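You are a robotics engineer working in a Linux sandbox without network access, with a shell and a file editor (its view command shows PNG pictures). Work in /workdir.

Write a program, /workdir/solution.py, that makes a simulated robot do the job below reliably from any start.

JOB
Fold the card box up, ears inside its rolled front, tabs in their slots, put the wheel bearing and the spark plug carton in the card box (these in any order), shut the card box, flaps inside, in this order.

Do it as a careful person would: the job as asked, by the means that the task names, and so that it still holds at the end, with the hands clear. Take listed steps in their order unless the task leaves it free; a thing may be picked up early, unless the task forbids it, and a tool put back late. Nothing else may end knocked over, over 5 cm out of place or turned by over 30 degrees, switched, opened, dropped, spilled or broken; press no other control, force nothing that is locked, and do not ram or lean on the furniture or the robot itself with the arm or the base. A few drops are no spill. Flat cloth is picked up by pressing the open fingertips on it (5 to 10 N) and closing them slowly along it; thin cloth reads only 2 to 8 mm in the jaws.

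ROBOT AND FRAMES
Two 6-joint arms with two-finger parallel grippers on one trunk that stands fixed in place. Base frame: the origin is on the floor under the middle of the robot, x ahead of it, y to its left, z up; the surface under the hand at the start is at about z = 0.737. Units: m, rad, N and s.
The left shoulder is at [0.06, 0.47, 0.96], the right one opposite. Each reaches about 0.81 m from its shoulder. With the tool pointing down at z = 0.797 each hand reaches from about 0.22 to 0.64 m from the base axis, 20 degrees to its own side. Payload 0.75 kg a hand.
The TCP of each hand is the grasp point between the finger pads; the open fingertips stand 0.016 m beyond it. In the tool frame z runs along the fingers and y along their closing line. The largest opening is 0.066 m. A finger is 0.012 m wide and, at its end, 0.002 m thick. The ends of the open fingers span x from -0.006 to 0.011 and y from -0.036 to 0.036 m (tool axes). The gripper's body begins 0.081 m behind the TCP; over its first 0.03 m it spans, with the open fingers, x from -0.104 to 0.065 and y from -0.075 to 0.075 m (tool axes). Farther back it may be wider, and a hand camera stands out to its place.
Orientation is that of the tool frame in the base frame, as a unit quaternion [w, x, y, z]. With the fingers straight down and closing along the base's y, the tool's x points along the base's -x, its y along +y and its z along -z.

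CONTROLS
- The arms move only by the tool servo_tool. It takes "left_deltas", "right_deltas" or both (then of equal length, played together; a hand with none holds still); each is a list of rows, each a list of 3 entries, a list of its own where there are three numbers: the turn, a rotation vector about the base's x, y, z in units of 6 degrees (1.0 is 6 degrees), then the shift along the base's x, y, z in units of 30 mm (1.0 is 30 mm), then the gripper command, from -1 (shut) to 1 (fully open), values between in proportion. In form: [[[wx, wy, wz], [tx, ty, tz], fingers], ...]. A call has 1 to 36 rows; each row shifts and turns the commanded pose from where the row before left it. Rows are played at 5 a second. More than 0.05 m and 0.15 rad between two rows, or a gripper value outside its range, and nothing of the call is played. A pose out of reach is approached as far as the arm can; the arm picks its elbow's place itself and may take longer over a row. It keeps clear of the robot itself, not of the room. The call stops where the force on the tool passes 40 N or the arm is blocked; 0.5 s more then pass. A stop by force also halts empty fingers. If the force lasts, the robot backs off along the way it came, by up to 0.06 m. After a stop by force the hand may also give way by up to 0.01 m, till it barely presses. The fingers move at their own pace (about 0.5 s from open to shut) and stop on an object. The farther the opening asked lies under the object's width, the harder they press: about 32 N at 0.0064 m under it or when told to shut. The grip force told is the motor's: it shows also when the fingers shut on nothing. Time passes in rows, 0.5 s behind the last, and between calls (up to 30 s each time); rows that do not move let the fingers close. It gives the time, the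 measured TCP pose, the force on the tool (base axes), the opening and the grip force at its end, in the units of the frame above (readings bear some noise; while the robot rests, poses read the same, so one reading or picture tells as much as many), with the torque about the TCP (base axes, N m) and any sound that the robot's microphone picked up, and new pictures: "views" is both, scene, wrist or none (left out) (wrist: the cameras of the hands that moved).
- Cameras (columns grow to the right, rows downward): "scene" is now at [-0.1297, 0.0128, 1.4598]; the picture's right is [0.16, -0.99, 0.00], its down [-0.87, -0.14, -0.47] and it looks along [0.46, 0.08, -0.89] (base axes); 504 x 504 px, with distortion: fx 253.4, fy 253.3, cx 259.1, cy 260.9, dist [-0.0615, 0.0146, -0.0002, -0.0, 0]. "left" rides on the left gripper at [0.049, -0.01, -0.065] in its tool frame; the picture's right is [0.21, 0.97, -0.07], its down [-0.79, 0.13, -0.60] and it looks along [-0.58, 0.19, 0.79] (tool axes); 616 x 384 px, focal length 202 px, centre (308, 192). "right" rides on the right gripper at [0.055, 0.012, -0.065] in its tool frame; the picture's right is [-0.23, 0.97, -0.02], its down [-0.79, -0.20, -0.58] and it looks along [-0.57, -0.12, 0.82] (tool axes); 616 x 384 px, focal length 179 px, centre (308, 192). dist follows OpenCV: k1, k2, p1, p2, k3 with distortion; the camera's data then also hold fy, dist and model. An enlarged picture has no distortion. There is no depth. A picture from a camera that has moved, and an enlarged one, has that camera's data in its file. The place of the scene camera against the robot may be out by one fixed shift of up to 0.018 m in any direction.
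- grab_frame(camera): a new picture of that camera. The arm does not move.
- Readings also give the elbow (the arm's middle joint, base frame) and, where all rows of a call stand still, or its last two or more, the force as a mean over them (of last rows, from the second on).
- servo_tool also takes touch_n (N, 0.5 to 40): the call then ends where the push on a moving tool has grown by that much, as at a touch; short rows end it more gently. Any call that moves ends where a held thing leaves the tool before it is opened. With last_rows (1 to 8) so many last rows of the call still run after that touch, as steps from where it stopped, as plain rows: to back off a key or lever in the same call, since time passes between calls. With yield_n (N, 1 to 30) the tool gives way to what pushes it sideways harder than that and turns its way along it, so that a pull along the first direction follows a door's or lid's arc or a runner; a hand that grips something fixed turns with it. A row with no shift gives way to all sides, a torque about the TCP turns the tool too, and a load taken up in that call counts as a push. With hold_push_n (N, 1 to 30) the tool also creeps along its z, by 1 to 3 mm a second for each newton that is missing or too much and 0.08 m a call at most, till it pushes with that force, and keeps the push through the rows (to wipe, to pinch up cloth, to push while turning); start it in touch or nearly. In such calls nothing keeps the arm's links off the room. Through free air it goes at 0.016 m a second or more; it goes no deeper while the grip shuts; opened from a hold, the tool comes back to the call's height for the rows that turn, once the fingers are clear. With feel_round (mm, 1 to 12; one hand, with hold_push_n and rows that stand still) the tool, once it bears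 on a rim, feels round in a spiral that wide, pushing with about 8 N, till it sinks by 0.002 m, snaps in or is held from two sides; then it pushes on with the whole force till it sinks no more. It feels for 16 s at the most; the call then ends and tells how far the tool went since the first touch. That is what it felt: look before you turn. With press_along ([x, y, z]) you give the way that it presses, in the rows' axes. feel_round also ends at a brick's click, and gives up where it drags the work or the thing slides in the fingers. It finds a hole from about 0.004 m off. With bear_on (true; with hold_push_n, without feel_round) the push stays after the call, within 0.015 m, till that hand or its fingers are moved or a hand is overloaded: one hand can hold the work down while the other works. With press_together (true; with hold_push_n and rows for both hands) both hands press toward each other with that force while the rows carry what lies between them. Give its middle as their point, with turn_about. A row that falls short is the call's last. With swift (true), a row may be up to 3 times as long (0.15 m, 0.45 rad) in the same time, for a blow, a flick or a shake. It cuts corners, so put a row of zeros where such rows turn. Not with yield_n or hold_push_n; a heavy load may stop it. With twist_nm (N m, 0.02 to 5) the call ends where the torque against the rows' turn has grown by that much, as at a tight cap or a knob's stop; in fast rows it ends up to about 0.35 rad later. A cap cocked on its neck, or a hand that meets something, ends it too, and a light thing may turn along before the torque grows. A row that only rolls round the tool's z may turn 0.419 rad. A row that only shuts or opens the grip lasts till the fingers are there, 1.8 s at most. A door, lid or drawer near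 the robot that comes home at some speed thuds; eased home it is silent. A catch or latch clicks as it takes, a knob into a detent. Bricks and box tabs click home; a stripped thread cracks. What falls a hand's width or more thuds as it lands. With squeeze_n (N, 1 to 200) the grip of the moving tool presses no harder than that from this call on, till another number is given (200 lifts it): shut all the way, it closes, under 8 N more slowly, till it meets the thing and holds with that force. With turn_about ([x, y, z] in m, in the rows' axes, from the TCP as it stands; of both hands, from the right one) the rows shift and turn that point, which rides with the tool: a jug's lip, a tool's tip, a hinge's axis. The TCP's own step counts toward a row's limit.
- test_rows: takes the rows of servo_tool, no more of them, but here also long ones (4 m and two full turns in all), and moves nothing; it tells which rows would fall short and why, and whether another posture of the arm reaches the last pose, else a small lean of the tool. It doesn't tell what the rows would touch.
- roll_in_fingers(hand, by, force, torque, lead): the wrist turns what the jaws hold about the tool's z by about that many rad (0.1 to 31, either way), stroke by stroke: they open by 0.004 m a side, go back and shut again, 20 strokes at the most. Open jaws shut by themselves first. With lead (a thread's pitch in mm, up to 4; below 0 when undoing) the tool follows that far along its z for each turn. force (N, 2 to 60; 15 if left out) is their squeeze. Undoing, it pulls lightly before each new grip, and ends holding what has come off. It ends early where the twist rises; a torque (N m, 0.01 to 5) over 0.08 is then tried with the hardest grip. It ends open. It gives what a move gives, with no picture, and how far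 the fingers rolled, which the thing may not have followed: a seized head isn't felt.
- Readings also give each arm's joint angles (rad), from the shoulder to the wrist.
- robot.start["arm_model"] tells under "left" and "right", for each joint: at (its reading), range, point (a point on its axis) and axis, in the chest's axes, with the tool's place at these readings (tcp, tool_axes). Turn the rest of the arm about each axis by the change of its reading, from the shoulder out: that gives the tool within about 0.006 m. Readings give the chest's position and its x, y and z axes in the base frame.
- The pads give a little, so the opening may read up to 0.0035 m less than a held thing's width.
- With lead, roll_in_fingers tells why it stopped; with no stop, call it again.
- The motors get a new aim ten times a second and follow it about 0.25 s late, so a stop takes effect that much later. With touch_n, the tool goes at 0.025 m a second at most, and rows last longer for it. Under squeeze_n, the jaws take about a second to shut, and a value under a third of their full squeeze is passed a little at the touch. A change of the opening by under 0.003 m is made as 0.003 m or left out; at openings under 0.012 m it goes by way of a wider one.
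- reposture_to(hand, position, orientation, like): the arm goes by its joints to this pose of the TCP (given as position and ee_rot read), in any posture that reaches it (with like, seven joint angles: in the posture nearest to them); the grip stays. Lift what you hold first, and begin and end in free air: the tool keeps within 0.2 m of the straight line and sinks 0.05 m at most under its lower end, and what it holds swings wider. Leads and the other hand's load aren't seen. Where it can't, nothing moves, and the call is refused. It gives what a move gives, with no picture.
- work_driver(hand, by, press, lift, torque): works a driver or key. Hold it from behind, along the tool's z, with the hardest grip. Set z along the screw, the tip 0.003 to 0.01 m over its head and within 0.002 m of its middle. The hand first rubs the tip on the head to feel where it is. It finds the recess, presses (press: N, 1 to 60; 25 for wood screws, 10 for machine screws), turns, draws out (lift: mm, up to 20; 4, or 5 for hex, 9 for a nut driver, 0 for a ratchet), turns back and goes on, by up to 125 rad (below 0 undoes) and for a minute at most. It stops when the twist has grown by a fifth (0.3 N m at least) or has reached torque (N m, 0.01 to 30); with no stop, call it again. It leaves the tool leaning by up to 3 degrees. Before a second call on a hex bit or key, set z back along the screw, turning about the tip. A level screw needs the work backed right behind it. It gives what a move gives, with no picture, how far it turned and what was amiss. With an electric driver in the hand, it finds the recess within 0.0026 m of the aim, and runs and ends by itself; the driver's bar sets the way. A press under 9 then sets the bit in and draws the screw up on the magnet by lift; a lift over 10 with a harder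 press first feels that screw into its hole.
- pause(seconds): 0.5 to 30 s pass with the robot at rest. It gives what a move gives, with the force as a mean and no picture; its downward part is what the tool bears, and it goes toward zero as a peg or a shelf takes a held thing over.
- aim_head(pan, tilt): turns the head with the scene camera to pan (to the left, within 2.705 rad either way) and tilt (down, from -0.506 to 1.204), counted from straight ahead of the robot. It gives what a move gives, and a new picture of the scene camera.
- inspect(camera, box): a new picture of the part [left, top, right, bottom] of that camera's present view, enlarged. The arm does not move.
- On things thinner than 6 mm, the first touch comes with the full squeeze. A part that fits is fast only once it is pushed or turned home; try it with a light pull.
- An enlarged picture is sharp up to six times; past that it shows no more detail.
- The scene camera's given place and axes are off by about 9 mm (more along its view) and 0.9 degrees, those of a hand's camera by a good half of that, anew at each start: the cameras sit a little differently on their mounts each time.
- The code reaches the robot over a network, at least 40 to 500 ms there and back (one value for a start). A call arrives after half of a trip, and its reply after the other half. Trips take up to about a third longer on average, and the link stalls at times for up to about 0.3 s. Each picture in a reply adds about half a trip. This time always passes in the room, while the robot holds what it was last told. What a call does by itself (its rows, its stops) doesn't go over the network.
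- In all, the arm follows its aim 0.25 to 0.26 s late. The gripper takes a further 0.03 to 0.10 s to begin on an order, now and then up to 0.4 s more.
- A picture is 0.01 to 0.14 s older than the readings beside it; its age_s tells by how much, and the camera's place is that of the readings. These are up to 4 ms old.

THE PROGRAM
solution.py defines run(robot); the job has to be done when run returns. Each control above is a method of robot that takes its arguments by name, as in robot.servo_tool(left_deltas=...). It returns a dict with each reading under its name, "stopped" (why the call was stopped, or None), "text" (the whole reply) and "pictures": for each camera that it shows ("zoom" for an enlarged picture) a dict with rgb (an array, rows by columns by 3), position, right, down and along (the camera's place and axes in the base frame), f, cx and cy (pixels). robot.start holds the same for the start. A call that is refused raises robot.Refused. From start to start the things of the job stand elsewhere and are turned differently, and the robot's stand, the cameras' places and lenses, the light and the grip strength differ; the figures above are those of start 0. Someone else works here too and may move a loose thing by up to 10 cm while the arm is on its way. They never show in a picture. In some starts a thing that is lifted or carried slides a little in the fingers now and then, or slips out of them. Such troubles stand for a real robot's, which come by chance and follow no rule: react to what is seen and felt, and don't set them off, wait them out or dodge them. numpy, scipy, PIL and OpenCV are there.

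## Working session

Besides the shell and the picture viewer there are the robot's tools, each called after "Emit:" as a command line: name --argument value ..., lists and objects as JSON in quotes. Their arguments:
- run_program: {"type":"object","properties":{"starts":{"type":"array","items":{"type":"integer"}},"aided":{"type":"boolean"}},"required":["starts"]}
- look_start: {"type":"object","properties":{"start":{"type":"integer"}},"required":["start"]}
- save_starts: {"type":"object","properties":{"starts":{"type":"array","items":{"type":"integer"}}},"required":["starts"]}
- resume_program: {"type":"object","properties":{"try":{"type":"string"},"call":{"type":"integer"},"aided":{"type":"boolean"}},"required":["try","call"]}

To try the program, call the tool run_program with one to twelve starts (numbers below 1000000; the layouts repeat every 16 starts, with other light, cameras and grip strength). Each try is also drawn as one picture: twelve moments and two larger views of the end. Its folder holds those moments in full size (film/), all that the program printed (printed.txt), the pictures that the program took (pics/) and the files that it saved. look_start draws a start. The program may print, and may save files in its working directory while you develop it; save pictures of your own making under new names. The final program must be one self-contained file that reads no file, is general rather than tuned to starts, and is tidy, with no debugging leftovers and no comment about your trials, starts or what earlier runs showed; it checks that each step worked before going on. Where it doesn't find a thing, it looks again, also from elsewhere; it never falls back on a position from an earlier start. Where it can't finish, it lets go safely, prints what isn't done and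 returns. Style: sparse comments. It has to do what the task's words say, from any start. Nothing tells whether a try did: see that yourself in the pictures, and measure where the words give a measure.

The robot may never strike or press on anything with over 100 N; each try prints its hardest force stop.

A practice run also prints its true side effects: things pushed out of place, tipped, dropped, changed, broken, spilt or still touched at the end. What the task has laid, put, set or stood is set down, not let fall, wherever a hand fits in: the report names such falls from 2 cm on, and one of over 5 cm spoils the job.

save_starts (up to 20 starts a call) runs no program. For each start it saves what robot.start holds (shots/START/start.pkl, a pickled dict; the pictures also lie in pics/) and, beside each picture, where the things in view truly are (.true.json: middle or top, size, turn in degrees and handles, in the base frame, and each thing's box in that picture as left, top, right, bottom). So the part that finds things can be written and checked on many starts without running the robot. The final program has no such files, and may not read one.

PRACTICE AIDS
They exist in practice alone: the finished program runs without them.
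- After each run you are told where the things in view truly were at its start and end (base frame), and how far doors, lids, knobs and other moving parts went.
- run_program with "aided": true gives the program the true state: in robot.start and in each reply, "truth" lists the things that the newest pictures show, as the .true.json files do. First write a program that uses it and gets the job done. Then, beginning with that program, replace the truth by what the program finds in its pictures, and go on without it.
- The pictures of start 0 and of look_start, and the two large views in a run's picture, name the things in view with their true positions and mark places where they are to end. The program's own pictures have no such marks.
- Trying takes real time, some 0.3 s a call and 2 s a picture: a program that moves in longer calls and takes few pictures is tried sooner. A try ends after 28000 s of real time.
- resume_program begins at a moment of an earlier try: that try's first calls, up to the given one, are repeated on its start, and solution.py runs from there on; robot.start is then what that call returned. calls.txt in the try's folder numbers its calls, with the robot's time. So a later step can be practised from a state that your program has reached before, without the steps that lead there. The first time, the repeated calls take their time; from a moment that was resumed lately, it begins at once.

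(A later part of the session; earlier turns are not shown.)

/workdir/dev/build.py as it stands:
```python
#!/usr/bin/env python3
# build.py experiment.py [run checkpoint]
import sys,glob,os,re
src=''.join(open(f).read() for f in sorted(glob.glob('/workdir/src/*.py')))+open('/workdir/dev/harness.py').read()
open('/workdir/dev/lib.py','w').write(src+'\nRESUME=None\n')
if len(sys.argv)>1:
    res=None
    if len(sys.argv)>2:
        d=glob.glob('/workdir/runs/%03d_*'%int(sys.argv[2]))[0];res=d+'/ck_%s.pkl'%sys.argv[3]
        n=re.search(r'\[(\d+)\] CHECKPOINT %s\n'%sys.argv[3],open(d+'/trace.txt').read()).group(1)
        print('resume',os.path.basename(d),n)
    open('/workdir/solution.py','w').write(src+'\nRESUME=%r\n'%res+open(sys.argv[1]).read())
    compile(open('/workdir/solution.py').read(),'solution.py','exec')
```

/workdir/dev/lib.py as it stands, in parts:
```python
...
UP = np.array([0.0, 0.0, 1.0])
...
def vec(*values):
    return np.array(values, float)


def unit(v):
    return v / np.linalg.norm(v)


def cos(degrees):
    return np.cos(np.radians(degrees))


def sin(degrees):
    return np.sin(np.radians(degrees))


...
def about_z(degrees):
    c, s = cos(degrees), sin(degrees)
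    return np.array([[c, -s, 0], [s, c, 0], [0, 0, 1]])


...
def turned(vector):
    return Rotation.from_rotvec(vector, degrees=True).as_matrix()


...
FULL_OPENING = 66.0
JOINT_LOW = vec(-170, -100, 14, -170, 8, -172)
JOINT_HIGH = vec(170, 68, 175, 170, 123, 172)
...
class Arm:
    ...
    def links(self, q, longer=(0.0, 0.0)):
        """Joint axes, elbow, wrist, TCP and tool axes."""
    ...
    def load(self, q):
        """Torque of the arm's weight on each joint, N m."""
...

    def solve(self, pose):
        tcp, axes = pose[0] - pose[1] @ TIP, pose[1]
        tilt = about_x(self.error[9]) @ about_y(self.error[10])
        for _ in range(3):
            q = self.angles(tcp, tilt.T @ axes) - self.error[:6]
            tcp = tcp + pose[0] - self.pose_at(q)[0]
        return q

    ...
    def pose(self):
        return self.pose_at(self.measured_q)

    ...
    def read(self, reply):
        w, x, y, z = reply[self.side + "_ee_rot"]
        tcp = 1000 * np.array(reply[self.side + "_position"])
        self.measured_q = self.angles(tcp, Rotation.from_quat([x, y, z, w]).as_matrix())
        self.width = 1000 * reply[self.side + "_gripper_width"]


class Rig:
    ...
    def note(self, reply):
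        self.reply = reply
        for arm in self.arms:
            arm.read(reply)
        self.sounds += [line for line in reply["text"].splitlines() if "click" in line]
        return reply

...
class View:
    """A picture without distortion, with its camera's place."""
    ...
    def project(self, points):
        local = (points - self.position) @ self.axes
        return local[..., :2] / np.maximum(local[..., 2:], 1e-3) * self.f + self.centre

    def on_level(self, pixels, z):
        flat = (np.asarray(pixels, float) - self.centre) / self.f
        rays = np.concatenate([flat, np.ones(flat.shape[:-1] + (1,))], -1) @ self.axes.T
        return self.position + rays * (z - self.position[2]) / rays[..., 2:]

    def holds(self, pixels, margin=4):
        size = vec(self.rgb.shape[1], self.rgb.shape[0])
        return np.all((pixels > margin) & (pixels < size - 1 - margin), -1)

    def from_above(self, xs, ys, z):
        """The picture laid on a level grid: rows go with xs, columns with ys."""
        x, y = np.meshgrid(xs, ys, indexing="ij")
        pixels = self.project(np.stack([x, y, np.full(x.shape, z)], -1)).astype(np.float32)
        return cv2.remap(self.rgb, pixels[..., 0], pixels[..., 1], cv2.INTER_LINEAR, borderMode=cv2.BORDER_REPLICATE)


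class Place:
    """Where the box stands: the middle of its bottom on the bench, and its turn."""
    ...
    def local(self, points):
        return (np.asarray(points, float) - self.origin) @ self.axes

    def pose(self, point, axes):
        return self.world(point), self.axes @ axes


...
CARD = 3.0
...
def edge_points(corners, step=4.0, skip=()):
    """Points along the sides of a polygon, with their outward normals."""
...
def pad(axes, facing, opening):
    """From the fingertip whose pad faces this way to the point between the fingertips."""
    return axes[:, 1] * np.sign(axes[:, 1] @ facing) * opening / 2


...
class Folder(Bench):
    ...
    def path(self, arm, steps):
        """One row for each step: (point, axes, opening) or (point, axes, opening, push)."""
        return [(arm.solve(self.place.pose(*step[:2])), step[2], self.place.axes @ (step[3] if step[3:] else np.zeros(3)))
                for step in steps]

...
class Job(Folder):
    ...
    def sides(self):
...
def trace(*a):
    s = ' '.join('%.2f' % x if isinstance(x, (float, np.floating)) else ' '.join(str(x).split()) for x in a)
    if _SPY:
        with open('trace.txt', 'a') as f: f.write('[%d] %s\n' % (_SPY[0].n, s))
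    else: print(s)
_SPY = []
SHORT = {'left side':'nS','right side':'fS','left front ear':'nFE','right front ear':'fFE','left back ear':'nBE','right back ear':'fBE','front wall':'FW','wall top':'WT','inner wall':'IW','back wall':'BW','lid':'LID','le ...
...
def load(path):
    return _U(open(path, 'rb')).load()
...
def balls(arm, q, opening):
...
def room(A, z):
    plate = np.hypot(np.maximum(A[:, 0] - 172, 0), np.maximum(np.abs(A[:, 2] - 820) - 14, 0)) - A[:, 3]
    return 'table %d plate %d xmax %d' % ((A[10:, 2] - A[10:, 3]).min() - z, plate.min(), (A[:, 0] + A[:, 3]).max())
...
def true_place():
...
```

Emit:
run_program --starts '[0,2,8,14]' --aided true

```text
start 0: the program ran to its end; ended at 72 s after 29 calls; force stops 0; side effects: none; picture: runs/040_start0/film.png
truly, at the start (base frame, m): card box middle [0.423, 0.146, 0.739], turned 38.0 degrees; wheel bearing middle [0.293, -0.05, 0.746], turned -118.0 degrees; card box inside top [0.422, 0.148, 0.74], turned 38.0 degrees; spark plug carton middle [0.527, -0.037, 0.748], turned 27.0 degrees; card box back wall middle [0.365, 0.222, 0.739], turned to -0.0 degrees (shut 90.0, open 0.0); card box left back ear middle [0.282, 0.157, 0.739], turned to 0.0 degrees (shut 90.0, open 0.0); card box lid middle [0.309, 0.294, 0.739], turned to -0.0 degrees (shut 90.0, open 0.0); card box left front ear middle [0.399, 0.005, 0.739], turned to -0.0 degrees (shut 90.0, open 0.0); card box right back ear middle [0.448, 0.286, 0.739], turned to 0.0 degrees (shut 90.0, open 0.0); card box left side middle [0.34, 0.082, 0.739], turned to -0.0 degrees (shut 90.0, open 0.0); card box left lid wing middle [0.232, 0.238, 0.739], turned to 0.0 degrees (shut 90.0, open 0.0); card box right side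 middle [0.507, 0.211, 0.739], turned to -0.0 degrees (shut 90.0, open 0.0); card box right lid wing middle [0.383, 0.354, 0.739], turned to 0.0 degrees (shut 90.0, open 0.0); card box front wall middle [0.482, 0.071, 0.739], turned to -0.0 degrees (shut 90.0, open 0.0); card box lid flap middle [0.257, 0.362, 0.739], turned to 0.0 degrees (shut 90.0, open 0.0); blue fuse middle [0.489, -0.243, 0.764], turned -94.0 degrees
truly, at the end (base frame, m): card box middle [0.423, 0.146, 0.739], turned 38.0 degrees; wheel bearing middle [0.293, -0.05, 0.746], turned -118.0 degrees; card box inside top [0.422, 0.148, 0.74], turned 38.0 degrees; spark plug carton middle [0.527, -0.037, 0.748], turned 27.0 degrees; red fuse middle [0.485, -0.287, 0.764], turned -94.0 degrees; card box right lid wing middle [0.383, 0.354, 0.739], turned to 0.0 degrees (shut 90.0, open 0.0); card box lid flap middle [0.257, 0.362, 0.739], turned to 0.0 degrees (shut 90.0, open 0.0); blue fuse middle [0.489, -0.243, 0.764], turned -94.0 degrees; steel flange middle [0.414, 0.632, 0.775], turned -126.0 degrees; card box lid middle [0.309, 0.294, 0.739], turned to -0.0 degrees (shut 90.0, open 0.0); yellow fuse middle [0.543, -0.292, 0.764], turned -94.0 degrees; knurled nut middle [0.476, 0.633, 0.772], turned -126.0 degrees; green fuse middle [0.546, -0.248, 0.764], turned -94.0 degrees; card box right back ear middle [0.448, 0.286, 0.739], turned to 0.0 degrees (shut 90.0, open 0.0); felt wheel middle [0.382, 0.701, 0.773], turned -126.0 degrees; steel flange middle [0.458, 0.692, 0.775], turned -126.0 degrees
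truly, parts that move: card box back wall turns from 90 (shut) to 0 (open) degrees: -0 at the start, -0 to -0 on the way, -0 at the end; card box left back ear turns from 90 (shut) to 0 (open) degrees: 0 at the start, 0 to 0 on the way, 0 at the end; card box lid turns from 90 (shut) to 0 (open) degrees: -0 at the start, -0 to -0 on the way, -0 at the end; card box left front ear turns from 90 (shut) to 0 (open) degrees: -0 at the start, -0 to -0 on the way, -0 at the end; card box right back ear turns from 90 (shut) to 0 (open) degrees: 0 at the start, 0 to 0 on the way, 0 at the end; card box left side turns from 90 (shut) to 0 (open) degrees: -0 at the start, -0 to -0 on the way, -0 at the end; card box left lid wing turns from 90 (shut) to 0 (open) degrees: 0 at the start, 0 to 0 on the way, 0 at the end; card box right side turns from 90 (shut) to 0 (open) degrees: -0 at the start, -0 to -0 on the way, -0 at the end

start 2: the program ran to its end; ended at 255 s after 95 calls; force stops 0; side effects: parts box is still touched; picture: runs/040_start2/film.png
truly, at the start (base frame, m): card box middle [0.493, 0.07, 0.746], turned -16.0 degrees; wheel bearing middle [0.31, -0.064, 0.754], turned -93.0 degrees; card box inside top [0.494, 0.072, 0.747], turned -16.0 degrees; spark plug carton middle [0.575, -0.124, 0.755], turned 33.0 degrees; card box left side middle [0.392, 0.1, 0.746], turned to -0.0 degrees (shut 90.0, open 0.0); card box inner wall middle [0.452, -0.074, 0.746], turned to 0.0 degrees (shut 90.0, open 0.0); card box left front ear middle [0.365, 0.006, 0.746], turned to -0.0 degrees (shut 90.0, open 0.0); card box wall top middle [0.46, -0.048, 0.746], turned to -0.0 degrees (shut 90.0, open 0.0); card box front wall middle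 [0.467, -0.022, 0.746], turned to -0.0 degrees (shut 90.0, open 0.0); card box left back ear middle [0.418, 0.191, 0.746], turned to 0.0 degrees (shut 90.0, open 0.0); card box right front ear middle [0.568, -0.052, 0.746], turned to -0.0 degrees (shut 90.0, open 0.0); green fuse middle [0.524, -0.349, 0.77], turned -57.0 degrees; card box back wall middle [0.52, 0.163, 0.746], turned to -0.0 degrees (shut 90.0, open 0.0); blue fuse middle [0.477, -0.379, 0.77], turned -57.0 degrees; orange fuse middle [0.571, -0.318, 0.77], turned -57.0 degrees; card box left lid wing middle [0.454, 0.279, 0.746], turned to 0.0 degrees (shut 90.0, open 0.0)
truly, at the end (base frame, m): card box middle [0.412, 0.073, 0.746], turned -10.0 degrees; wheel bearing middle [0.286, -0.063, 0.754], turned -96.0 degrees; card box inside top [0.413, 0.075, 0.747], turned -10.0 degrees; spark plug carton middle [0.575, -0.124, 0.755], turned 33.0 degrees; card box front wall middle [0.396, -0.021, 0.746], turned to 0.0 degrees (shut 90.0, open 0.0); card box left front ear middle [0.292, -0.005, 0.746], turned to 0.0 degrees (shut 90.0, open 0.0); card box wall top middle [0.392, -0.048, 0.746], turned to -0.1 degrees (shut 90.0, open 0.0); card box left side middle [0.308, 0.091, 0.746], turned to 0.0 degrees (shut 90.0, open 0.0); card box inner wall middle [0.387, -0.075, 0.746], turned to 0.1 degrees (shut 90.0, open 0.0); card box right back ear middle [0.532, 0.149, 0.746], turned to 0.0 degrees (shut 90.0, open 0.0); card box right side middle [0.517, 0.055, 0.746], turned to 0.0 degrees (shut 90.0, open 0.0); card box right front ear middle [0.5, -0.041, 0.746], turned to 0.0 degrees (shut 90.0, open 0.0); card box back wall middle [0.428, 0.167, 0.746], turned to -0.0 degrees (shut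 90.0, open 0.0); card box left back ear middle [0.324, 0.184, 0.746], turned to 0.0 degrees (shut 90.0, open 0.0); card box right lid wing middle [0.538, 0.244, 0.746], turned to 0.0 degrees (shut 90.0, open 0.0); card box lid middle [0.444, 0.257, 0.746], turned to 0.0 degrees (shut 90.0, open 0.0)
truly, parts that move: card box left side turns from 90 (shut) to 0 (open) degrees: -0 at the start, -0 to -0 on the way, 0 at the end; card box inner wall turns from 90 (shut) to 0 (open) degrees: 0 at the start, 0 to 0.2 on the way, 0.1 at the end; card box left front ear turns from 90 (shut) to 0 (open) degrees: -0 at the start, -0 to -0 on the way, 0 at the end; card box wall top turns from 90 (shut) to 0 (open) degrees: -0 at the start, -0.1 to -0 on the way, -0.1 at the end; card box front wall turns from 90 (shut) to 0 (open) degrees: -0 at the start, -0 to -0 on the way, 0 at the end; card box left back ear turns from 90 (shut) to 0 (open) degrees: 0 at the start, 0 to 0 on the way, 0 at the end; card box right front ear turns from 90 (shut) to 0 (open) degrees: -0 at the start, -0 to -0 on the way, 0 at the end; card box back wall turns from 90 (shut) to 0 (open) degrees: -0 at the start, -0 to -0 on the way, -0 at the end

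start 8: the program ran to its end; ended at 69 s after 29 calls; force stops 0; side effects: none; picture: runs/040_start8/film.png
truly, at the start (base frame, m): card box middle [0.319, 0.039, 0.746], turned 19.0 degrees; wheel bearing middle [0.279, -0.16, 0.754], turned -93.0 degrees; card box inside top [0.318, 0.04, 0.748], turned 19.0 degrees; spark plug carton middle [0.557, -0.161, 0.757], turned -172.0 degrees; green fuse middle [0.456, -0.381, 0.771], turned -55.0 degrees; orange fuse middle [0.502, -0.349, 0.771], turned -55.0 degrees; blue fuse middle [0.41, -0.413, 0.771], turned -55.0 degrees; yellow fuse middle [0.549, -0.317, 0.771], turned -55.0 degrees; yellow fuse middle [0.48, -0.416, 0.771], turned -55.0 degrees; fuse rack middle [0.491, -0.383, 0.755], turned -55.0 degrees; card box inner wall middle [0.368, -0.103, 0.746], turned to 0.0 degrees (shut 90.0, open 0.0); brown fuse middle [0.527, -0.384, 0.771], turned -55.0 degrees; red fuse middle [0.434, -0.448, 0.771], turned -55.0 degrees; card box wall top middle [0.359, -0.078, 0.746], turned to -0.0 degrees (shut 90.0, open 0.0); green fuse middle [0.573, -0.352, 0.771], turned -55.0 degrees; card box front wall middle [0.35, -0.052, 0.746], turned to -0.0 degrees (shut 90.0, open 0.0)
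truly, at the end (base frame, m): card box middle [0.319, 0.039, 0.746], turned 19.0 degrees; wheel bearing middle [0.248, -0.155, 0.754], turned -88.0 degrees; card box inside top [0.318, 0.04, 0.748], turned 19.0 degrees; spark plug carton middle [0.557, -0.161, 0.757], turned -172.0 degrees; blue fuse middle [0.41, -0.413, 0.771], turned -55.0 degrees; green fuse middle [0.456, -0.381, 0.771], turned -55.0 degrees; red fuse middle [0.434, -0.448, 0.771], turned -55.0 degrees; yellow fuse middle [0.48, -0.416, 0.771], turned -55.0 degrees; orange fuse middle [0.502, -0.349, 0.771], turned -55.0 degrees; fuse rack middle [0.491, -0.383, 0.755], turned -55.0 degrees; polishing arbor middle [0.371, 0.64, 0.784], turned -91.0 degrees; brown fuse middle [0.527, -0.384, 0.771], turned -55.0 degrees; yellow fuse middle [0.549, -0.317, 0.771], turned -55.0 degrees; felt wheel middle [0.452, 0.638, 0.777], turned -91.0 degrees; card box lid flap middle [0.23, 0.296, 0.746], turned to 0.0 degrees (shut 90.0, open 0.0); steel flange middle [0.511, 0.602, 0.779], turned -91.0 degrees
truly, parts that move: card box inner wall turns from 90 (shut) to 0 (open) degrees: 0 at the start, 0 to 0 on the way, 0 at the end; card box wall top turns from 90 (shut) to 0 (open) degrees: -0 at the start, -0 to -0 on the way, -0 at the end; card box front wall turns from 90 (shut) to 0 (open) degrees: -0 at the start, -0 to -0 on the way, -0 at the end; card box lid flap turns from 90 (shut) to 0 (open) degrees: 0 at the start, 0 to 0 on the way, 0 at the end; card box lid turns from 90 (shut) to 0 (open) degrees: -0 at the start, -0 to -0 on the way, -0 at the end; card box right lid wing turns from 90 (shut) to 0 (open) degrees: 0 at the start, 0 to 0 on the way, 0 at the end; card box back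 wall turns from 90 (shut) to 0 (open) degrees: -0 at the start, -0 to -0 on the way, -0 at the end; card box right back ear turns from 90 (shut) to 0 (open) degrees: 0 at the start, 0 to 0 on the way, 0 at the end

start 14: the program ran to its end; ended at 62 s after 22 calls; force stops 0; side effects: none; picture: runs/040_start14/film.png
truly, at the start (base frame, m): card box middle [0.446, 0.124, 0.74], turned -32.0 degrees; wheel bearing middle [0.314, -0.06, 0.747], turned -119.0 degrees; card box inside top [0.447, 0.126, 0.741], turned -32.0 degrees; spark plug carton middle [0.431, -0.113, 0.75], turned 58.0 degrees; card box left side middle [0.356, 0.18, 0.74], turned to -0.0 degrees (shut 90.0, open 0.0); card box left front ear middle [0.305, 0.097, 0.74], turned to -0.0 degrees (shut 90.0, open 0.0); card box front wall middle [0.395, 0.043, 0.74], turned to -0.0 degrees (shut 90.0, open 0.0); card box left back ear middle [0.407, 0.261, 0.74], turned to 0.0 degrees (shut 90.0, open 0.0); card box wall top middle [0.381, 0.019, 0.74], turned to -0.0 degrees (shut 90.0, open 0.0); card box inner wall middle [0.367, -0.003, 0.74], turned to 0.0 degrees (shut 90.0, open 0.0); card box back wall middle [0.496, 0.205, 0.74], turned to -0.0 degrees (shut 90.0, open 0.0); card box right side middle [0.536, 0.068, 0.74], turned to -0.0 degrees (shut 90.0, open 0.0); card box right front ear middle [0.484, -0.014, 0.74], turned to -0.0 degrees (shut 90.0, open 0.0); card box left lid wing middle [0.465, 0.335, 0.74], turned to 0.0 degrees (shut 90.0, open 0.0); card box lid middle [0.544, 0.282, 0.74], turned to -0.0 degrees (shut 90.0, open 0.0); card box right back ear middle [0.586, 0.149, 0.74], turned to 0.0 degrees (shut 90.0, open 0.0)
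truly, at the end (base frame, m): card box middle [0.446, 0.124, 0.74], turned -32.0 degrees; wheel bearing middle [0.314, -0.06, 0.747], turned -119.0 degrees; card box inside top [0.447, 0.126, 0.741], turned -32.0 degrees; spark plug carton middle [0.431, -0.113, 0.75], turned 58.0 degrees; card box left front ear middle [0.305, 0.097, 0.74], turned to -0.0 degrees (shut 90.0, open 0.0); card box inner wall middle [0.367, -0.003, 0.74], turned to 0.0 degrees (shut 90.0, open 0.0); card box wall top middle [0.381, 0.019, 0.74], turned to -0.0 degrees (shut 90.0, open 0.0); card box front wall middle [0.395, 0.043, 0.74], turned to -0.0 degrees (shut 90.0, open 0.0); card box left side middle [0.356, 0.18, 0.74], turned to -0.0 degrees (shut 90.0, open 0.0); card box right front ear middle [0.484, -0.014, 0.74], turned to -0.0 degrees (shut 90.0, open 0.0); card box left back ear middle [0.407, 0.261, 0.74], turned to 0.0 degrees (shut 90.0, open 0.0); card box right side middle [0.536, 0.068, 0.74], turned to -0.0 degrees (shut 90.0, open 0.0); card box back wall middle [0.496, 0.205, 0.74], turned to -0.0 degrees (shut 90.0, open 0.0); card box left lid wing middle [0.465, 0.335, 0.74], turned to 0.0 degrees (shut 90.0, open 0.0); polishing arbor middle [0.357, 0.703, 0.779], turned -86.0 degrees; felt wheel middle [0.442, 0.709, 0.772], turned -86.0 degrees
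truly, parts that move: card box left side turns from 90 (shut) to 0 (open) degrees: -0 at the start, -0 to -0 on the way, -0 at the end; card box left front ear turns from 90 (shut) to 0 (open) degrees: -0 at the start, -0 to -0 on the way, -0 at the end; card box front wall turns from 90 (shut) to 0 (open) degrees: -0 at the start, -0 to -0 on the way, -0 at the end; card box left back ear turns from 90 (shut) to 0 (open) degrees: 0 at the start, 0 to 0 on the way, 0 at the end; card box wall top turns from 90 (shut) to 0 (open) degrees: -0 at the start, -0 to -0 on the way, -0 at the end; card box inner wall turns from 90 (shut) to 0 (open) degrees: 0 at the start, 0 to 0 on the way, 0 at the end; card box back wall turns from 90 (shut) to 0 (open) degrees: -0 at the start, -0 to -0 on the way, -0 at the end; card box right side turns from 90 (shut) to 0 (open) degrees: -0 at the start, -0 to -0 on the way, -0 at the end
```

```bash
cd /workdir && cat > t <<'E'
#!/usr/bin/env python3
# t [run] [start] [from_call]: compact traces; hinge angles only where they changed
import sys,glob,re,time,os
a=sys.argv[1:]
runs=sorted(glob.glob('/workdir/runs/*'))
n=int(a[0]) if a and a[0]!='.' else int(os.path.basename(runs[-1])[:3])
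first=int(a[2]) if len(a)>2 else 0; last=int(a[3]) if len(a)>3 else 9999
for d in sorted(glob.glob('/workdir/runs/%03d_start%s'%(n,a[1] if len(a)>1 and a[1]!='.' else '*'))):
    print('==',os.path.basename(d),time.strftime('%d_%H:%M'))
    H={};pose=None
    for l in open(d+'/trace.txt'):
        l=l.rstrip();c=int(l[1:l.index(']')])
        m=re.match(r'(\[\d+\]) TRUE (.*?) ?t=\S+ (\(.*\)|None) (.*?) ?\?(.*)',l)
        if m:
            now=dict((k,int(v)) for k,v in (x.split('=') for x in m[4].split()));unk=m[5].split(',');o=[]
            for k in 'nS fS nFE fFE nBE fBE FW WT IW BW LID nW fW FL'.split():
                if k not in unk and abs(now.get(k,0)-H.get(k,0))>1: H[k]=now.get(k,0);o.append('%s=%d'%(k,H[k]))
            if m[3]!=pose and m[3]!='None': pose=m[3];o.insert(0,pose.replace('.0',''))
            if not o and m[2] in('','look'): continue
            l=' '.join([m[1],m[2]]+o)
        if (' AT ' in l or 'landed' in l) and not os.environ.get('V'): continue
        if first<=c<=last: print(re.sub(r'[][(),]','',l))
E
./t
```

```text
== 040_start0 04_14:47
16 shots 225 168 200 231 180 280 274 260 194 144 moved  -0.5 -12.4 -5.4
16 calibrated 423.9 141. 736.6 37.50 0.45  0.7 -0.5 0.2 -0.6 -1.4 1.4 -0.2 0.6 -0.3 -1.5 0.8 -2. 
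17 scene 301  4.1 -6.5 1.5  0. 0.1 -0.4
18 offset  0.9 -5. -0.9 37.50
23 gripped bearing 0.00 53.00
29 EXC 'main' 1181 'stages' 1171 'prepare' 914 'carry' 891 'swing' 283 'play' 259 'row' 204 Failed'the right hand cannot reach 524. -26. 796.  42. 73. 12. 6. 82. -20.'
29 end 423 146 739 38 0
== 040_start14 04_14:47
16 shots 199 170 181 200 195 278 230 242 211 200 moved 16.4 8.6 -1.5
16 calibrated 442.8 121.6 740.5 -31.93 0.26 -0.6 -0.2 0.3 3. -0.6 3.   0.1 -0.2 -0.1 -0.2 0.6 -0.3
17 scene 342  8.3 -6.1 -4.3  0.1 -0.8 0.4
18 offset -3.2 -2.4 2.  -31.93
22 TEXT "right hand out of reach approached as far as the arm can: row 3 row 3: the arm would meet the robot's body; short by 0.009 m and 0.0 rad"
22 EXC 'main' 1181 'stages' 1171 'prepare' 914 'carry' 893 'move' 279 'play' 273 Failed'a move was cut short: out of reach'
22 end 446 124 740 -32 0
== 040_start2 04_14:47
16 shots 196 181 201 236 251 272 255 228 219 243 moved  1.5 -14.3 4.9
16 calibrated 494.7 65.8 746.9 -16.61 0.27  1.5 -0.5 0.9 -1.7 -4. -0.2 -0. -0.3 0.5 -1. -0.4 -0.8
17 scene 342  4.4 -3. -7.3 -0.4 -0.3 -0.5
18 offset  1.7 -4.2 2.4 -16.61
23 gripped bearing 0.00 50.00
47 look 413 74 746 -10 0
69 shots 190 87 61 41 203 56 49 192 129 193 84 216 167 202 35 72 274 183 moved 11.8 -6. 16.3
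69 calibrated 427.3 81.8 763.2 -11.69 6.69  1.7 2.5 -6.1 -1.5 -0.7 0.8 -1.1 5.7 -4.9 -0.8 3. -1.7
70 scene 332 15.7 21. 9.4 -0.4 -0.3 -1.9
71 offset 14.3 7.8 18.7 -11.69
71 CHECKPOINT prepare
79 touch -125.9 -1.8 -1.3
80 pry
81 pry
82 back
86 pried 413 73 746 -10 0
95 EXC 'main' 1181 'stages' 1171 'sides' 931 'fold_side' 725 'fold' 713 'land' 697 'go' 576 'move' 279 'play' 259 'row' 204 Failed'the left hand cannot reach 502. 107. 795.  33. 70. 18. 17. 102. -76.'
95 end 412 73 746 -10 0
== 040_start8 04_14:47
16 shots 180 116 176 221 165 240 207 207 166 224 moved -1.6 -8.2 3.1
16 calibrated 314.9 36.6 745.1 18.43 0.26 -0.5 -0. 0. 2.6 0.2 0.2 -0.9 0.1 0.2 1.2 2. -1.7
17 scene 228 16.8 6.8 6.  -0.9 1. -0.3
18 offset -4.1 -2.4 0.6 18.43
23 gripped bearing 0.00 47.00
29 EXC 'main' 1181 'stages' 1171 'prepare' 914 'carry' 891 'swing' 283 'play' 259 'row' 204 Failed'the right hand cannot reach 582. -94. 812. 37. 72. 12. -3. 82. 12.'
29 end 319 39 746 19 0
```

```bash
cd /workdir && python3 - <<'E'
import sys,glob;sys.path.insert(0,'dev')
from lib import *
from PIL import Image
ims=[]
for s in (0,2,8,14):
    f=sorted(glob.glob(f'runs/040_start{s}/k*_items.pkl'))[0]
    (v,p,ref),t=load(f);ims.append(v.rgb[70:430,90:430])
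Image.fromarray(np.hstack(ims)).save('v/a.png')
E
```

```text
(no output)
```

View /workdir/v/a.png

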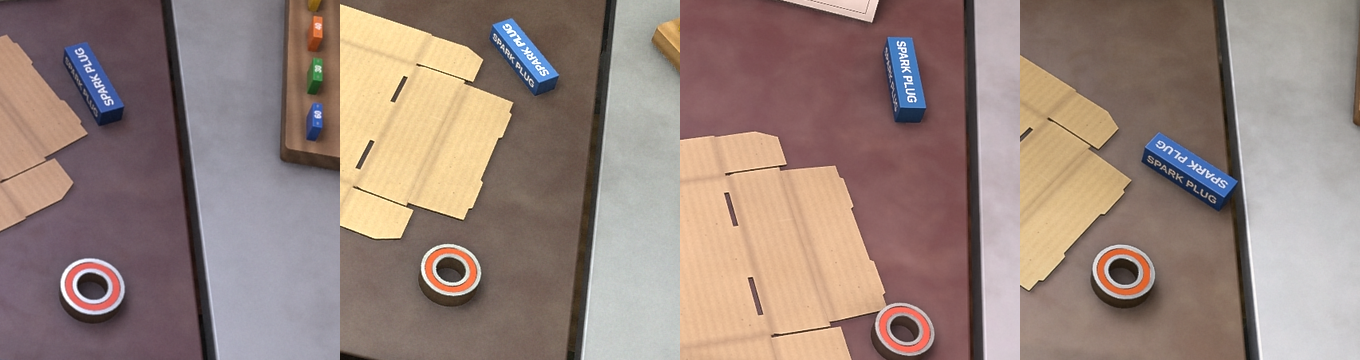

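```bash
cd /workdir && cat > src/24_model.py <<'E'


# ---------------------------------------------------------------- the box as it is folded

def mirrored(half):
    return half + [(-x, y) for x, y in half[::-1]]


def build_panels():
    """For each panel: its parent, a point on its crease, the way it leads from there, and its flat outline."""
    panels = {
        "bottom": (None, None, None, mirrored([(81.5, -71.5), (81.5, 72)])),
        "front": ("bottom", (0, -71.5), (0, -1), mirrored([(81.8, -119.4), (81.8, -71.5)])),
        "top": ("front", (0, -119.4), (0, -1), mirrored([(77.5, -125.5), (77.9, -119.4)])),
        "inner": ("top", (0, -125.5), (0, -1), mirrored([(27.3, -170.9), (29, -173.8), (60, -173.8), (61.4, -170.9),
                                                         (74.9, -170.9), (77.5, -125.5)])),
        "back": ("bottom", (0, 72), (0, 1), mirrored([(80.3, 72), (80.3, 120.5)])),
        "lid": ("back", (0, 120.5), (0, 1), mirrored([(76.8, 120.5), (76.8, 252)])),
        "flap": ("lid", (0, 252), (0, 1), mirrored([(71.1, 252), (60.1, 290.8)]))}
    for s in (1, -1):
        for name, parent, point, way, outline in (
                ("side", "bottom", (81.5, 0), (1, 0), [(81.5, -68), (127.8, -68), (127.8, 68), (81.5, 68)]),
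                ("front ear", ("side", s), (0, -68), (0, -1),
                 [(83.7, -127.1), (115.7, -127.1), (126, -107.7), (126, -68), (83.7, -68)]),
                ("back ear", ("side", s), (0, 68), (0, 1),
                 [(83.7, 68), (126.1, 68), (126.1, 102.9), (116.3, 122.8), (83.7, 122.8)]),
                ("wing", "lid", (76.8, 0), (1, 0), [(76.8, 125.5), (83.8, 126.7), (91.4, 131.7), (100.1, 140.8),
                                                    (108, 153), (115.6, 168.9), (115.6, 229.1), (76.8, 244.4)])):
            panels[name, s] = parent, (s * point[0], point[1]), (s * way[0], way[1]), [(s * x, y) for x, y in outline[::s]]
    return panels


PANELS = build_panels()
FLAT = {name: 0.0 for name in PANELS if name != "bottom"}


def cut_sides(name):
    """Which sides of a panel's outline are cut edges and not creases."""
    creases = [(vec(*point), vec(*way)) for other, (parent, point, way, _) in PANELS.items()
               if parent and name in (other, parent)]
    outline = np.array(PANELS[name][3])
    return [not any(abs((a - point) @ way) + abs((b - point) @ way) < 1 for point, way in creases)
            for a, b in zip(outline, np.roll(outline, -1, 0))]


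def panel_frames(place, angles):
    """For each panel, the turn and shift that take its flat coordinates into the room."""
    frames = {"bottom": (place.axes, place.origin)}
    for name in FLAT:
        parent, point, way, _ = PANELS[name]
        pivot, turn = vec(*point, CARD / 2), turned(vec(way[1], -way[0], 0) * angles[name])
        axes, origin = frames[parent]
        frames[name] = axes @ turn, origin + axes @ (pivot - turn @ pivot)
    return frames


def render(view, place, angles):
    """A drawing of the box at twice the view's size, card light and cut edges darker, with its depths."""
    size = 2 * np.array(view.rgb.shape[:2])
    shade, depth = np.zeros(size, np.float32), np.full(size, 1e5, np.float32)
    for name, (axes, origin) in panel_frames(place, angles).items():
        outer = np.pad(PANELS[name][3], ((0, 0), (0, 1))) @ axes.T + origin
        inner = outer + CARD * axes[:, 2]
        faces = [(inner, axes[:, 2], 1.0), (outer, -axes[:, 2], 1.0)]
        for i, cut in enumerate(cut_sides(name)):
            j = (i + 1) % len(outer)
            faces.append((np.array([outer[i], outer[j], inner[j], inner[i]]),
                          unit(np.cross(outer[j] - outer[i], axes[:, 2])), 0.35 if cut else 0.9))
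        for corners, normal, light in faces:
            distance = normal @ (corners[0] - view.position)
            pixels = 2 * view.project(corners) + 0.5
            low, high = np.maximum(pixels.min(0).astype(int), 0), np.minimum(pixels.max(0).astype(int) + 2, size[::-1])
            if distance > -1 or np.any(high <= low):
                continue
            mask = np.zeros(high[::-1] - low[::-1], np.uint8)
            cv2.fillPoly(mask, [np.round((pixels - low) * 16).astype(np.int32)], 1, shift=4)
            u, v = (((np.arange(low[k], high[k]) - 0.5) / 2 - view.centre[k]) / view.f for k in (0, 1))
            n, far = normal @ view.axes, (corners - view.position) @ view.axes[:, 2]
            z = np.clip(distance / np.minimum(n[0] * u + n[1] * v[:, None] + n[2], -1e-6), far.min(), far.max())
            window = np.s_[low[1]:high[1], low[0]:high[0]]
            nearer = (mask > 0) & (z < depth[window])
            depth[window][nearer], shade[window][nearer] = z[nearer], light * (0.7 + 0.3 * normal[2])
    return shade, depth


def card_light(view):
    rgb = view.rgb.astype(np.float32)
    return cv2.GaussianBlur(np.sqrt(np.maximum(rgb[..., 0] + rgb[..., 1] - rgb[..., 2], 0) + 20), (0, 0), 0.8)


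def slopes_across(picture, pixels, normals, reach):
    """The picture's slope along short lines, each a mean over a narrow band."""
    steps = np.arange(-reach - 0.5, reach + 0.51, 0.5)
    across = normals[:, ::-1] * (1, -1)
    lines = (pixels[:, None] + normals[:, None] * steps[:, None])[:, :, None] \
        + across[:, None, None] * np.arange(-3, 4, 1.5)[:, None]
    profile = map_coordinates(picture, [lines[..., 1], lines[..., 0]], order=1, mode="nearest").mean(2)
    return profile[:, 2:] - profile[:, :-2]


def match_edges(view, place, angles, covers, reach):
    """Seeks the drawing's edges in the picture: panel numbers, flat points, pixels, normals and how well they match."""
    shade, depth = render(view, place, angles)
    drawing = cv2.GaussianBlur(cv2.resize(shade, view.rgb.shape[1::-1], interpolation=cv2.INTER_AREA), (0, 0), 1.0)
    parts = []
    for number, (name, (axes, origin)) in enumerate(panel_frames(place, angles).items()):
        points, outward = edge_points(np.array(PANELS[name][3]))
        points[:, 2] = CARD * (axes[:, 2] @ (view.position - origin) > 0)
        parts.append((np.full(len(points), number), points, points @ axes.T + origin, np.cross(outward, UP) @ axes.T))
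    numbers, points, spots, along = (np.concatenate(part) for part in zip(*parts))
    pixels = view.project(spots)
    normals = (view.project(spots + along) - pixels)[:, ::-1] * (1, -1)
    normals /= np.linalg.norm(normals, axis=1)[:, None] + 1e-9
    behind = map_coordinates(cv2.dilate(depth, np.ones((3, 3))), (2 * pixels.T + 0.5)[::-1], order=0, mode="nearest")
    expected = slopes_across(drawing, pixels, normals, 4)
    seen = view.holds(pixels) & ((spots - view.position) @ view.axes[:, 2] < behind + 3) \
        & (np.abs(expected[:, 6:11]).max(1) > 0.09) & ~view.hides(covers, spots)
    numbers, points, pixels, normals, expected = (a[seen] for a in (numbers, points, pixels, normals, expected))
    windows = np.lib.stride_tricks.sliding_window_view(slopes_across(card_light(view), pixels, normals, reach + 4.5), 17, 1)
    fit = np.einsum("ijk,ik->ij", windows, expected) / np.linalg.norm(expected, axis=1)[:, None]
    likeness = fit / np.sqrt(np.sum(windows ** 2, 2) + 0.3)
    rows, k = np.arange(len(fit)), (fit * np.maximum(likeness, 0) ** 2)[:, 1:-1].argmax(1) + 1
    a, b, c = fit[rows, k - 1], fit[rows, k], fit[rows, k + 1]
    offset = k / 2 - reach - 0.5 + np.clip(0.25 * (a - c) / np.minimum(a - 2 * b + c, -1e-6), -0.5, 0.5)
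    good = (likeness[rows, k] > 0.6) & (b >= np.maximum(a, c))
    return numbers, points, pixels + normals * offset[:, None], normals, good


def fit_box(view, place, angles, spreads, covers, reaches=(12, 6, 3, 2)):
    """Fits the box's place, and the crease angles named in spreads; also gives the share of edges that agree."""
    names, guess = list(spreads), angles
    for reach in reaches:
        numbers, points, pixels, normals, good = match_edges(view, place, angles, covers, reach)
        if good.sum() < 30:
            return place, angles, 0.0

        def unpack(x, start=place):
            return Place(start.origin + vec(x[0], x[1], 0), start.yaw + x[2]), {**guess, **dict(zip(names, x[3:]))}

        def misfit(x):
            axes, origins = (np.array(part)[numbers] for part in zip(*panel_frames(*unpack(x)).values()))
            spots = np.einsum("ijk,ik->ij", axes, points) + origins
            error = np.sum((view.project(spots) - pixels) * normals, 1)[good] / max(reach / 6, 0.6)
            return np.append(np.sign(error) * np.sqrt(np.log1p(error ** 2)),
                             [2 * (a - guess[name]) / spreads[name] for name, a in zip(names, x[3:])])

        found = least_squares(misfit, [0, 0, 0] + [angles[name] for name in names], method="lm", xtol=1e-4, ftol=1e-4)
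        place, angles = unpack(found.x)
    return place, angles, np.sum(np.abs(found.fun[:good.sum()]) < 1.3) / len(good)


# ---------------------------------------------------------------- the things to pack

class Item:
    """Where a thing lies: the middle of its foot, the heading of its length, its width and its length."""

    def __init__(self, foot, heading, width, length):
        self.foot, self.heading, self.width, self.length = foot, heading, width, length


def spot_bearing(view, near, radius):
    """The bearing, by its red seal between two steel rings."""
    xs, ys = (np.arange(c - radius, c + radius) for c in near[:2])
    top = view.from_above(xs, ys, near[2] + 18).astype(np.float32)
    redness, best = top[..., 0] - top[..., 1], (35.0, None)
    distance = np.hypot(*np.mgrid[-30:31, -30:31])
    for size in np.arange(44, 61, 2.0):
        seal, inner, outer = (np.clip(1.5 * (width * size - np.abs(distance - middle * size)), 0, 1)
                              for middle, width in ((0.345, 0.055), (0.245, 0.04), (0.455, 0.045)))
        score = np.minimum(*(cv2.filter2D(redness, -1, seal / seal.sum() - steel / steel.sum()) for steel in (inner, outer)))
        i, j = np.unravel_index(score.argmax(), score.shape)
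        if score[i, j] > best[0]:
            best = score[i, j], Item(vec(xs[i], ys[j], near[2]), None, size, size)
    trace("bearing score", best[0])
    return best[1]


def spot_carton(view, near, radius):
    """The carton, as the blue patch that has the outline of a long block."""
    red, green, blue = cv2.GaussianBlur(view.rgb.astype(np.float32), (0, 0), 0.8).transpose(2, 0, 1)
    mask = ((blue > 1.6 * red + 8) & (blue > 1.08 * green)).astype(np.uint8)
    mask = cv2.morphologyEx(cv2.morphologyEx(mask, cv2.MORPH_CLOSE, np.ones((9, 9))), cv2.MORPH_OPEN, np.ones((3, 3)))
    ways = np.array([(cos(a), sin(a)) for a in range(0, 360, 6)]).T
    block = np.array([(x, y, z) for x in (-0.5, 0.5) for y in (-0.5, 0.5) for z in (0, 1)])
    usual, best = vec(88, 24, 22), (2.5, None)
    for patch in cv2.findContours(mask, cv2.RETR_EXTERNAL, cv2.CHAIN_APPROX_SIMPLE)[0]:
        patch = patch[:, 0].astype(float)
        (x, y), sides, turn = cv2.minAreaRect(view.on_level(patch, near[2] + 11)[:, :2].astype(np.float32))
        if not 65 < max(sides) < 140 or min(sides) < 15 or np.hypot(x - near[0], y - near[1]) > 1.5 * radius:
            continue
        scale = np.linalg.norm(vec(x, y, near[2]) - view.position) / view.f

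        def misfit(p):
            corners = view.project(block * p[3:] @ about_z(p[2]).T + vec(p[0], p[1], near[2]))
            return np.append(scale * ((corners @ ways).max(0) - (patch @ ways).max(0) - 1), (p[3:] - usual) / vec(2, 0.6, 0.6))

        found = least_squares(misfit, [x, y, turn + 90 * (sides[1] > sides[0]), *usual], loss="soft_l1")
        scatter = np.sqrt(np.mean(found.fun ** 2))
        trace("carton", found.x, scatter)
        if scatter < best[0]:
            best = scatter, Item(vec(*found.x[:2], near[2]), found.x[2], found.x[4], found.x[3])
    return best[1]
E
python3 - <<'E'
s=open('/workdir/src/20_see.py').read()
s=s.replace('''    def from_above(''','''    def hides(self, balls, points):
        """Which points lie behind any of the balls: rows of x, y, z and radius."""
        rays = points - self.position
        far = np.linalg.norm(rays, axis=1)[:, None]
        centres = balls[:, :3] - self.position
        along = rays / far @ centres.T
        return np.any((np.sum(centres ** 2, 1) - along ** 2 < (balls[:, 3] + 5) ** 2) & (along < far + 5), 1)

    def from_above(''')
open('/workdir/src/20_see.py','w').write(s)
s=open('/workdir/src/10_arm.py').read()
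s=s.replace('''    def solve(self, pose):''','''    def balls(self, q, opening):
        """Balls that cover the fingers, the hand and the forearm: rows of x, y, z and radius."""
        _, elbow, wrist, tcp, axes = self.links(q + self.error[:6])
        hand = np.vstack([(FINGER_BALLS + (0, opening / 2, 0, 0)) * (1, s, 1, 1) for s in (1, -1)] + [HAND_BALLS])
        hand[:, :3] = hand[:, :3] @ axes.T + tcp
        return np.vstack([hand] + [(*(wrist + (elbow - wrist) * s), 28) for s in np.linspace(0.12, 1, 8)])

    def solve(self, pose):''')
s=s.replace('''JOINT_LOW =''','''FINGER_BALLS = np.array([(3, 1, 11, 4), (2, 3, 0, 6), (1, 6, -15, 9), (0, 10, -32, 12), (0, 14, -52, 16)], float)
HAND_BALLS = np.array([(0, y, -94, 23) for y in (-58, -30, 0, 30, 58)] + [
    (-10, 0, -130, 30), (-45, 0, -112, 24), (-82, 0, -105, 27), (52, 0, -68, 20), (0, 0, -165, 30), (0, 0, -200, 32)], float)
JOINT_LOW =''')
open('/workdir/src/10_arm.py','w').write(s)
E
python3 dev/build.py; python3 - <<'E'
import sys,glob,time;sys.path.insert(0,'/workdir/dev')
from lib import *
for s in (0,2,8,14):
    f=sorted(glob.glob(f'/workdir/runs/040_start{s}/k*_items.pkl'))[0]
    (v,p,ref),t=load(f);T={x['name']:x for x in t};off=ref[1].origin-ref[0].origin
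    near=vec(420,-110,p.origin[2]);t0=time.time()
    for k,fn in (('wheel bearing',spot_bearing),('spark plug carton',spot_carton)):
        it=fn(v,near,260)
        print(s,k,it and (it.foot[:2]-off[:2]-1000*np.array(T[k]['centre'][:2]),it.heading,it.width),T[k]['yaw'],T[k]['size'],'%.2f s'%(time.time()-t0))
    f=sorted(glob.glob(f'/workdir/runs/040_start{s}/k*_item_b*.pkl'))[0]
    (v,p,item),t=load(f);it=spot_bearing(v,item[0],120);print(' hand',it and it.foot[:2]-off[:2]-1000*np.array(T['wheel bearing']['centre'][:2]))
E
```

```text
bearing score 106.22
0 wheel bearing (array([0.1, 2. ]), None, np.float64(58.0)) -118.0 [0.055, 0.053, 0.017] 0.15 s
carton [527.4 -40.5 27.6 86.3 23. 21.4] 0.76
0 spark plug carton (array([-0.5,  1.4]), np.float64(27.583809190422564), np.float64(22.984491645876602)) 27.0 [0.09, 0.025, 0.022] 0.15 s
bearing score 35.00
 hand None
bearing score 109.55
2 wheel bearing (array([0.3, 2.2]), None, np.float64(54.0)) -93.0 [0.051, 0.05, 0.019] 0.14 s
carton [ 574. -126.9 33.2 82.9 22.2 20.4] 0.73
2 spark plug carton (array([-2.7,  1.4]), np.float64(33.19610615459815), np.float64(22.211248831033643)) 33.0 [0.086, 0.024, 0.021] 0.14 s
bearing score 70.16
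 hand [-0.7  1.9]
bearing score 104.18
8 wheel bearing (array([-1.9,  3.4]), None, np.float64(50.0)) -93.0 [0.048, 0.047, 0.018] 0.14 s
carton [ 549.8 -164.5 7.5 88.1 23.2 21.7] 0.72
8 spark plug carton (array([-3.1, -1.1]), np.float64(7.455154609654789), np.float64(23.235761903225484)) -172.0 [0.091, 0.025, 0.023] 0.14 s
bearing score 73.73
 hand [-1.   0.6]
bearing score 96.98
14 wheel bearing (array([0.2, 2.4]), None, np.float64(56.0)) -119.0 [0.053, 0.052, 0.017] 0.14 s
carton [ 429.1 -112.8 58.3 83. 22.9 21.4] 0.62
14 spark plug carton (array([1.3, 2.6]), np.float64(58.334668116354685), np.float64(22.88180596400833)) 58.0 [0.085, 0.023, 0.024] 0.15 s
bearing score 88.16
 hand [-2.3  3.6]
```

```bash
cd /workdir && sed -i 's/((0.345, 0.055), (0.245, 0.04), (0.455, 0.045))/((0.365, 0.058), (0.26, 0.04), (0.47, 0.04))/' src/24_model.py && cat >> dev/harness.py <<'E'
KEY = {'nS':('side',-1),'fS':('side',1),'nFE':('front ear',-1),'fFE':('front ear',1),'nBE':('back ear',-1),'fBE':('back ear',1),'FW':'front','WT':'top','IW':'inner','BW':'back','LID':'lid','nW':('wing',-1),'fW':('wing',1),'FL':'flap'}
NICK = {v: k for k, v in KEY.items()}
def true_angles(t):
    return {KEY[SHORT[x['name'][9:]]]: x['now'] for x in t or [] if x['name'][9:] in SHORT}
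def overlay(v, place, angles, covers):
    im = cv2.resize(v.rgb, None, fx=2, fy=2)
    n, p, px, nr, good = match_edges(v, place, angles, covers, 2)
    F = list(panel_frames(place, angles).values())
    for i, q, g in zip(n, p, good):
        u = 2 * v.project(F[i][0] @ q + F[i][1]) + .5
        cv2.circle(im, tuple(np.round(u).astype(int).tolist()), 1, (0, 255, 0) if g else (255, 0, 255), -1)
    return im
E
python3 dev/build.py; cat > dev/b1.py <<'E'
import sys,glob,time,json,os;sys.path.insert(0,'/workdir/dev')
import lib;from lib import *
from PIL import Image
A=dict(FLAT);D=[]
for r in (32,34,35,36,37,38,39):
    d=glob.glob(f'/workdir/runs/{r:03d}_*')[0];n,job=load(glob.glob(d+'/ck_*.pkl')[0])
    log=pickle.load(open(d+'/log.pkl','rb'));k=sum(l[1]=='inspect' for l in log)
    pics=sorted(glob.glob(d+'/pics/*_zoom.png'))[-k:] if k else []
    for n,name,kw,rep in log:
        A.update(true_angles(rep.get('truth')))
        if 'left_position' in rep: job.sounds=[];job.note(rep)
        if name=='inspect':
            f=pics.pop(0);j=json.load(open(f[:-3]+'json'));j=j.get('camera',j) if isinstance(j.get('camera'),dict) else j;j['rgb']=np.array(Image.open(f).convert('RGB'));v=View(j)
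            v.position,v.axes=v.position+job.scene_fix[0],job.scene_fix[1]@v.axes
            lib._SPY[:]=[types.SimpleNamespace(last=rep)];p=true_place();lib._SPY.clear()
            o=p.origin+(-1.4,3.6,0);o[2]=job.place.origin[2]
            D.append((r,n,v,Place(o,p.yaw+.5),dict(A),np.vstack([a.balls(a.measured_q,a.width) for a in job.arms])))
rng=np.random.default_rng(0);ims=[]
for r,n,v,p,A,cov in D:
    t=time.time();g=Place(p.origin+(*rng.normal(0,3,2),0),p.yaw+rng.normal(0,1))
    sp={k:4 for k in A if abs(A[k])>3};G={k:A[k]+(rng.normal(0,2) if k in sp else 0) for k in A}
    q,B,sh=fit_box(v,g,G,sp,cov)
    print(r,n,'f%d'%v.f,p.local(q.origin)[:2],'%.1f share %.2f %.1fs'%(q.yaw-p.yaw,sh,time.time()-t),' '.join('%s%d%+d'%(NICK[k],A[k],round(B[k]-A[k])) for k in sp if abs(B[k]-A[k])>2.5))
    ims.append(overlay(v,q,B,cov))
sel=[int(x) for x in sys.argv[1:]] or [1,-5]
Image.fromarray(np.hstack([cv2.resize(ims[i],None,fx=.75,fy=.75,interpolation=cv2.INTER_AREA) for i in sel])).save('/workdir/v/a.png')
E
python3 dev/b1.py
```

```text
32 171 f1171 [ 2.  -2.4] -0.1 share 0.74 0.2s FW74+4
32 173 f1171 [1.8 5.4] 0.2 share 0.53 0.2s FW91+3
32 175 f1171 [1.8 4.4] 0.1 share 0.57 0.2s FW82-4 IW40+3
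32 177 f1171 [ 1.9 -2. ] -0.1 share 0.58 0.2s FW82+3 IW67+3
32 179 f1171 [2.  4.1] 0.2 share 0.63 0.1s FW88-4 IW90+4
34 173 f1171 [-1.  -0.8] -0.0 share 0.65 0.2s fS86-3 fFE89+4 nS87+3
34 175 f1171 [2.6 4.7] 0.2 share 0.52 0.2s FW88-4 WT71+3 IW24+6 fFE91+4 nBE-14-3
34 177 f1171 [-1.8 -0.1] 0.3 share 0.63 0.2s WT52-3 fS87-4 fFE89+3 nS87+4
34 179 f1171 [ 2.7 -1.5] 0.1 share 0.56 0.2s FW79+3
34 181 f1171 [ 2.7 -2.4] 0.2 share 0.51 0.2s fBE-12+3
34 183 f1171 [2.6 4.4] 0.3 share 0.66 0.1s FW88-4
34 185 f1171 [2.8 3. ] 0.2 share 0.80 0.2s WT96+3
34 196 f1145 [-0.5  0.2] -8.0 share 0.69 0.2s WT55-4 nS87+3
36 184 f1171 [2.7 4. ] 0.2 share 0.68 0.2s FW89-3 fBE-12+4
37 260 f1004 [3.4 0.6] 0.4 share 0.66 0.2s fFE89-3 fW12-3 nBE93+3
37 295 f1004 [3.9 3. ] 0.4 share 0.60 0.2s FL58+4 fS90-4 fFE89-3 nFE89+4
38 321 f965 [-1.   2.1] -0.0 share 0.58 0.3s WT80-3 BW45+5 LID14-5 FL58+4 fS90-3 nS89+4
38 329 f1171 [3.3 1.2] 0.1 share 0.78 0.2s IW98-4 BW90+3 fFE89+3 nS89+4 nW94-3
39 334 f1171 [ 3.4 -1.2] 0.2 share 0.58 0.2s FW89+4 WT80-3 FL101+5 fW101+4 nS89+4 nBE93+5
39 336 f1171 [3.6 2.8] 0.0 share 0.74 0.2s BW86+4 fFE89+3 nS89+3
39 345 f1171 [3.5 3. ] 0.1 share 0.59 0.2s WT80+4 BW87+4 fW100-3 nS89+3
```

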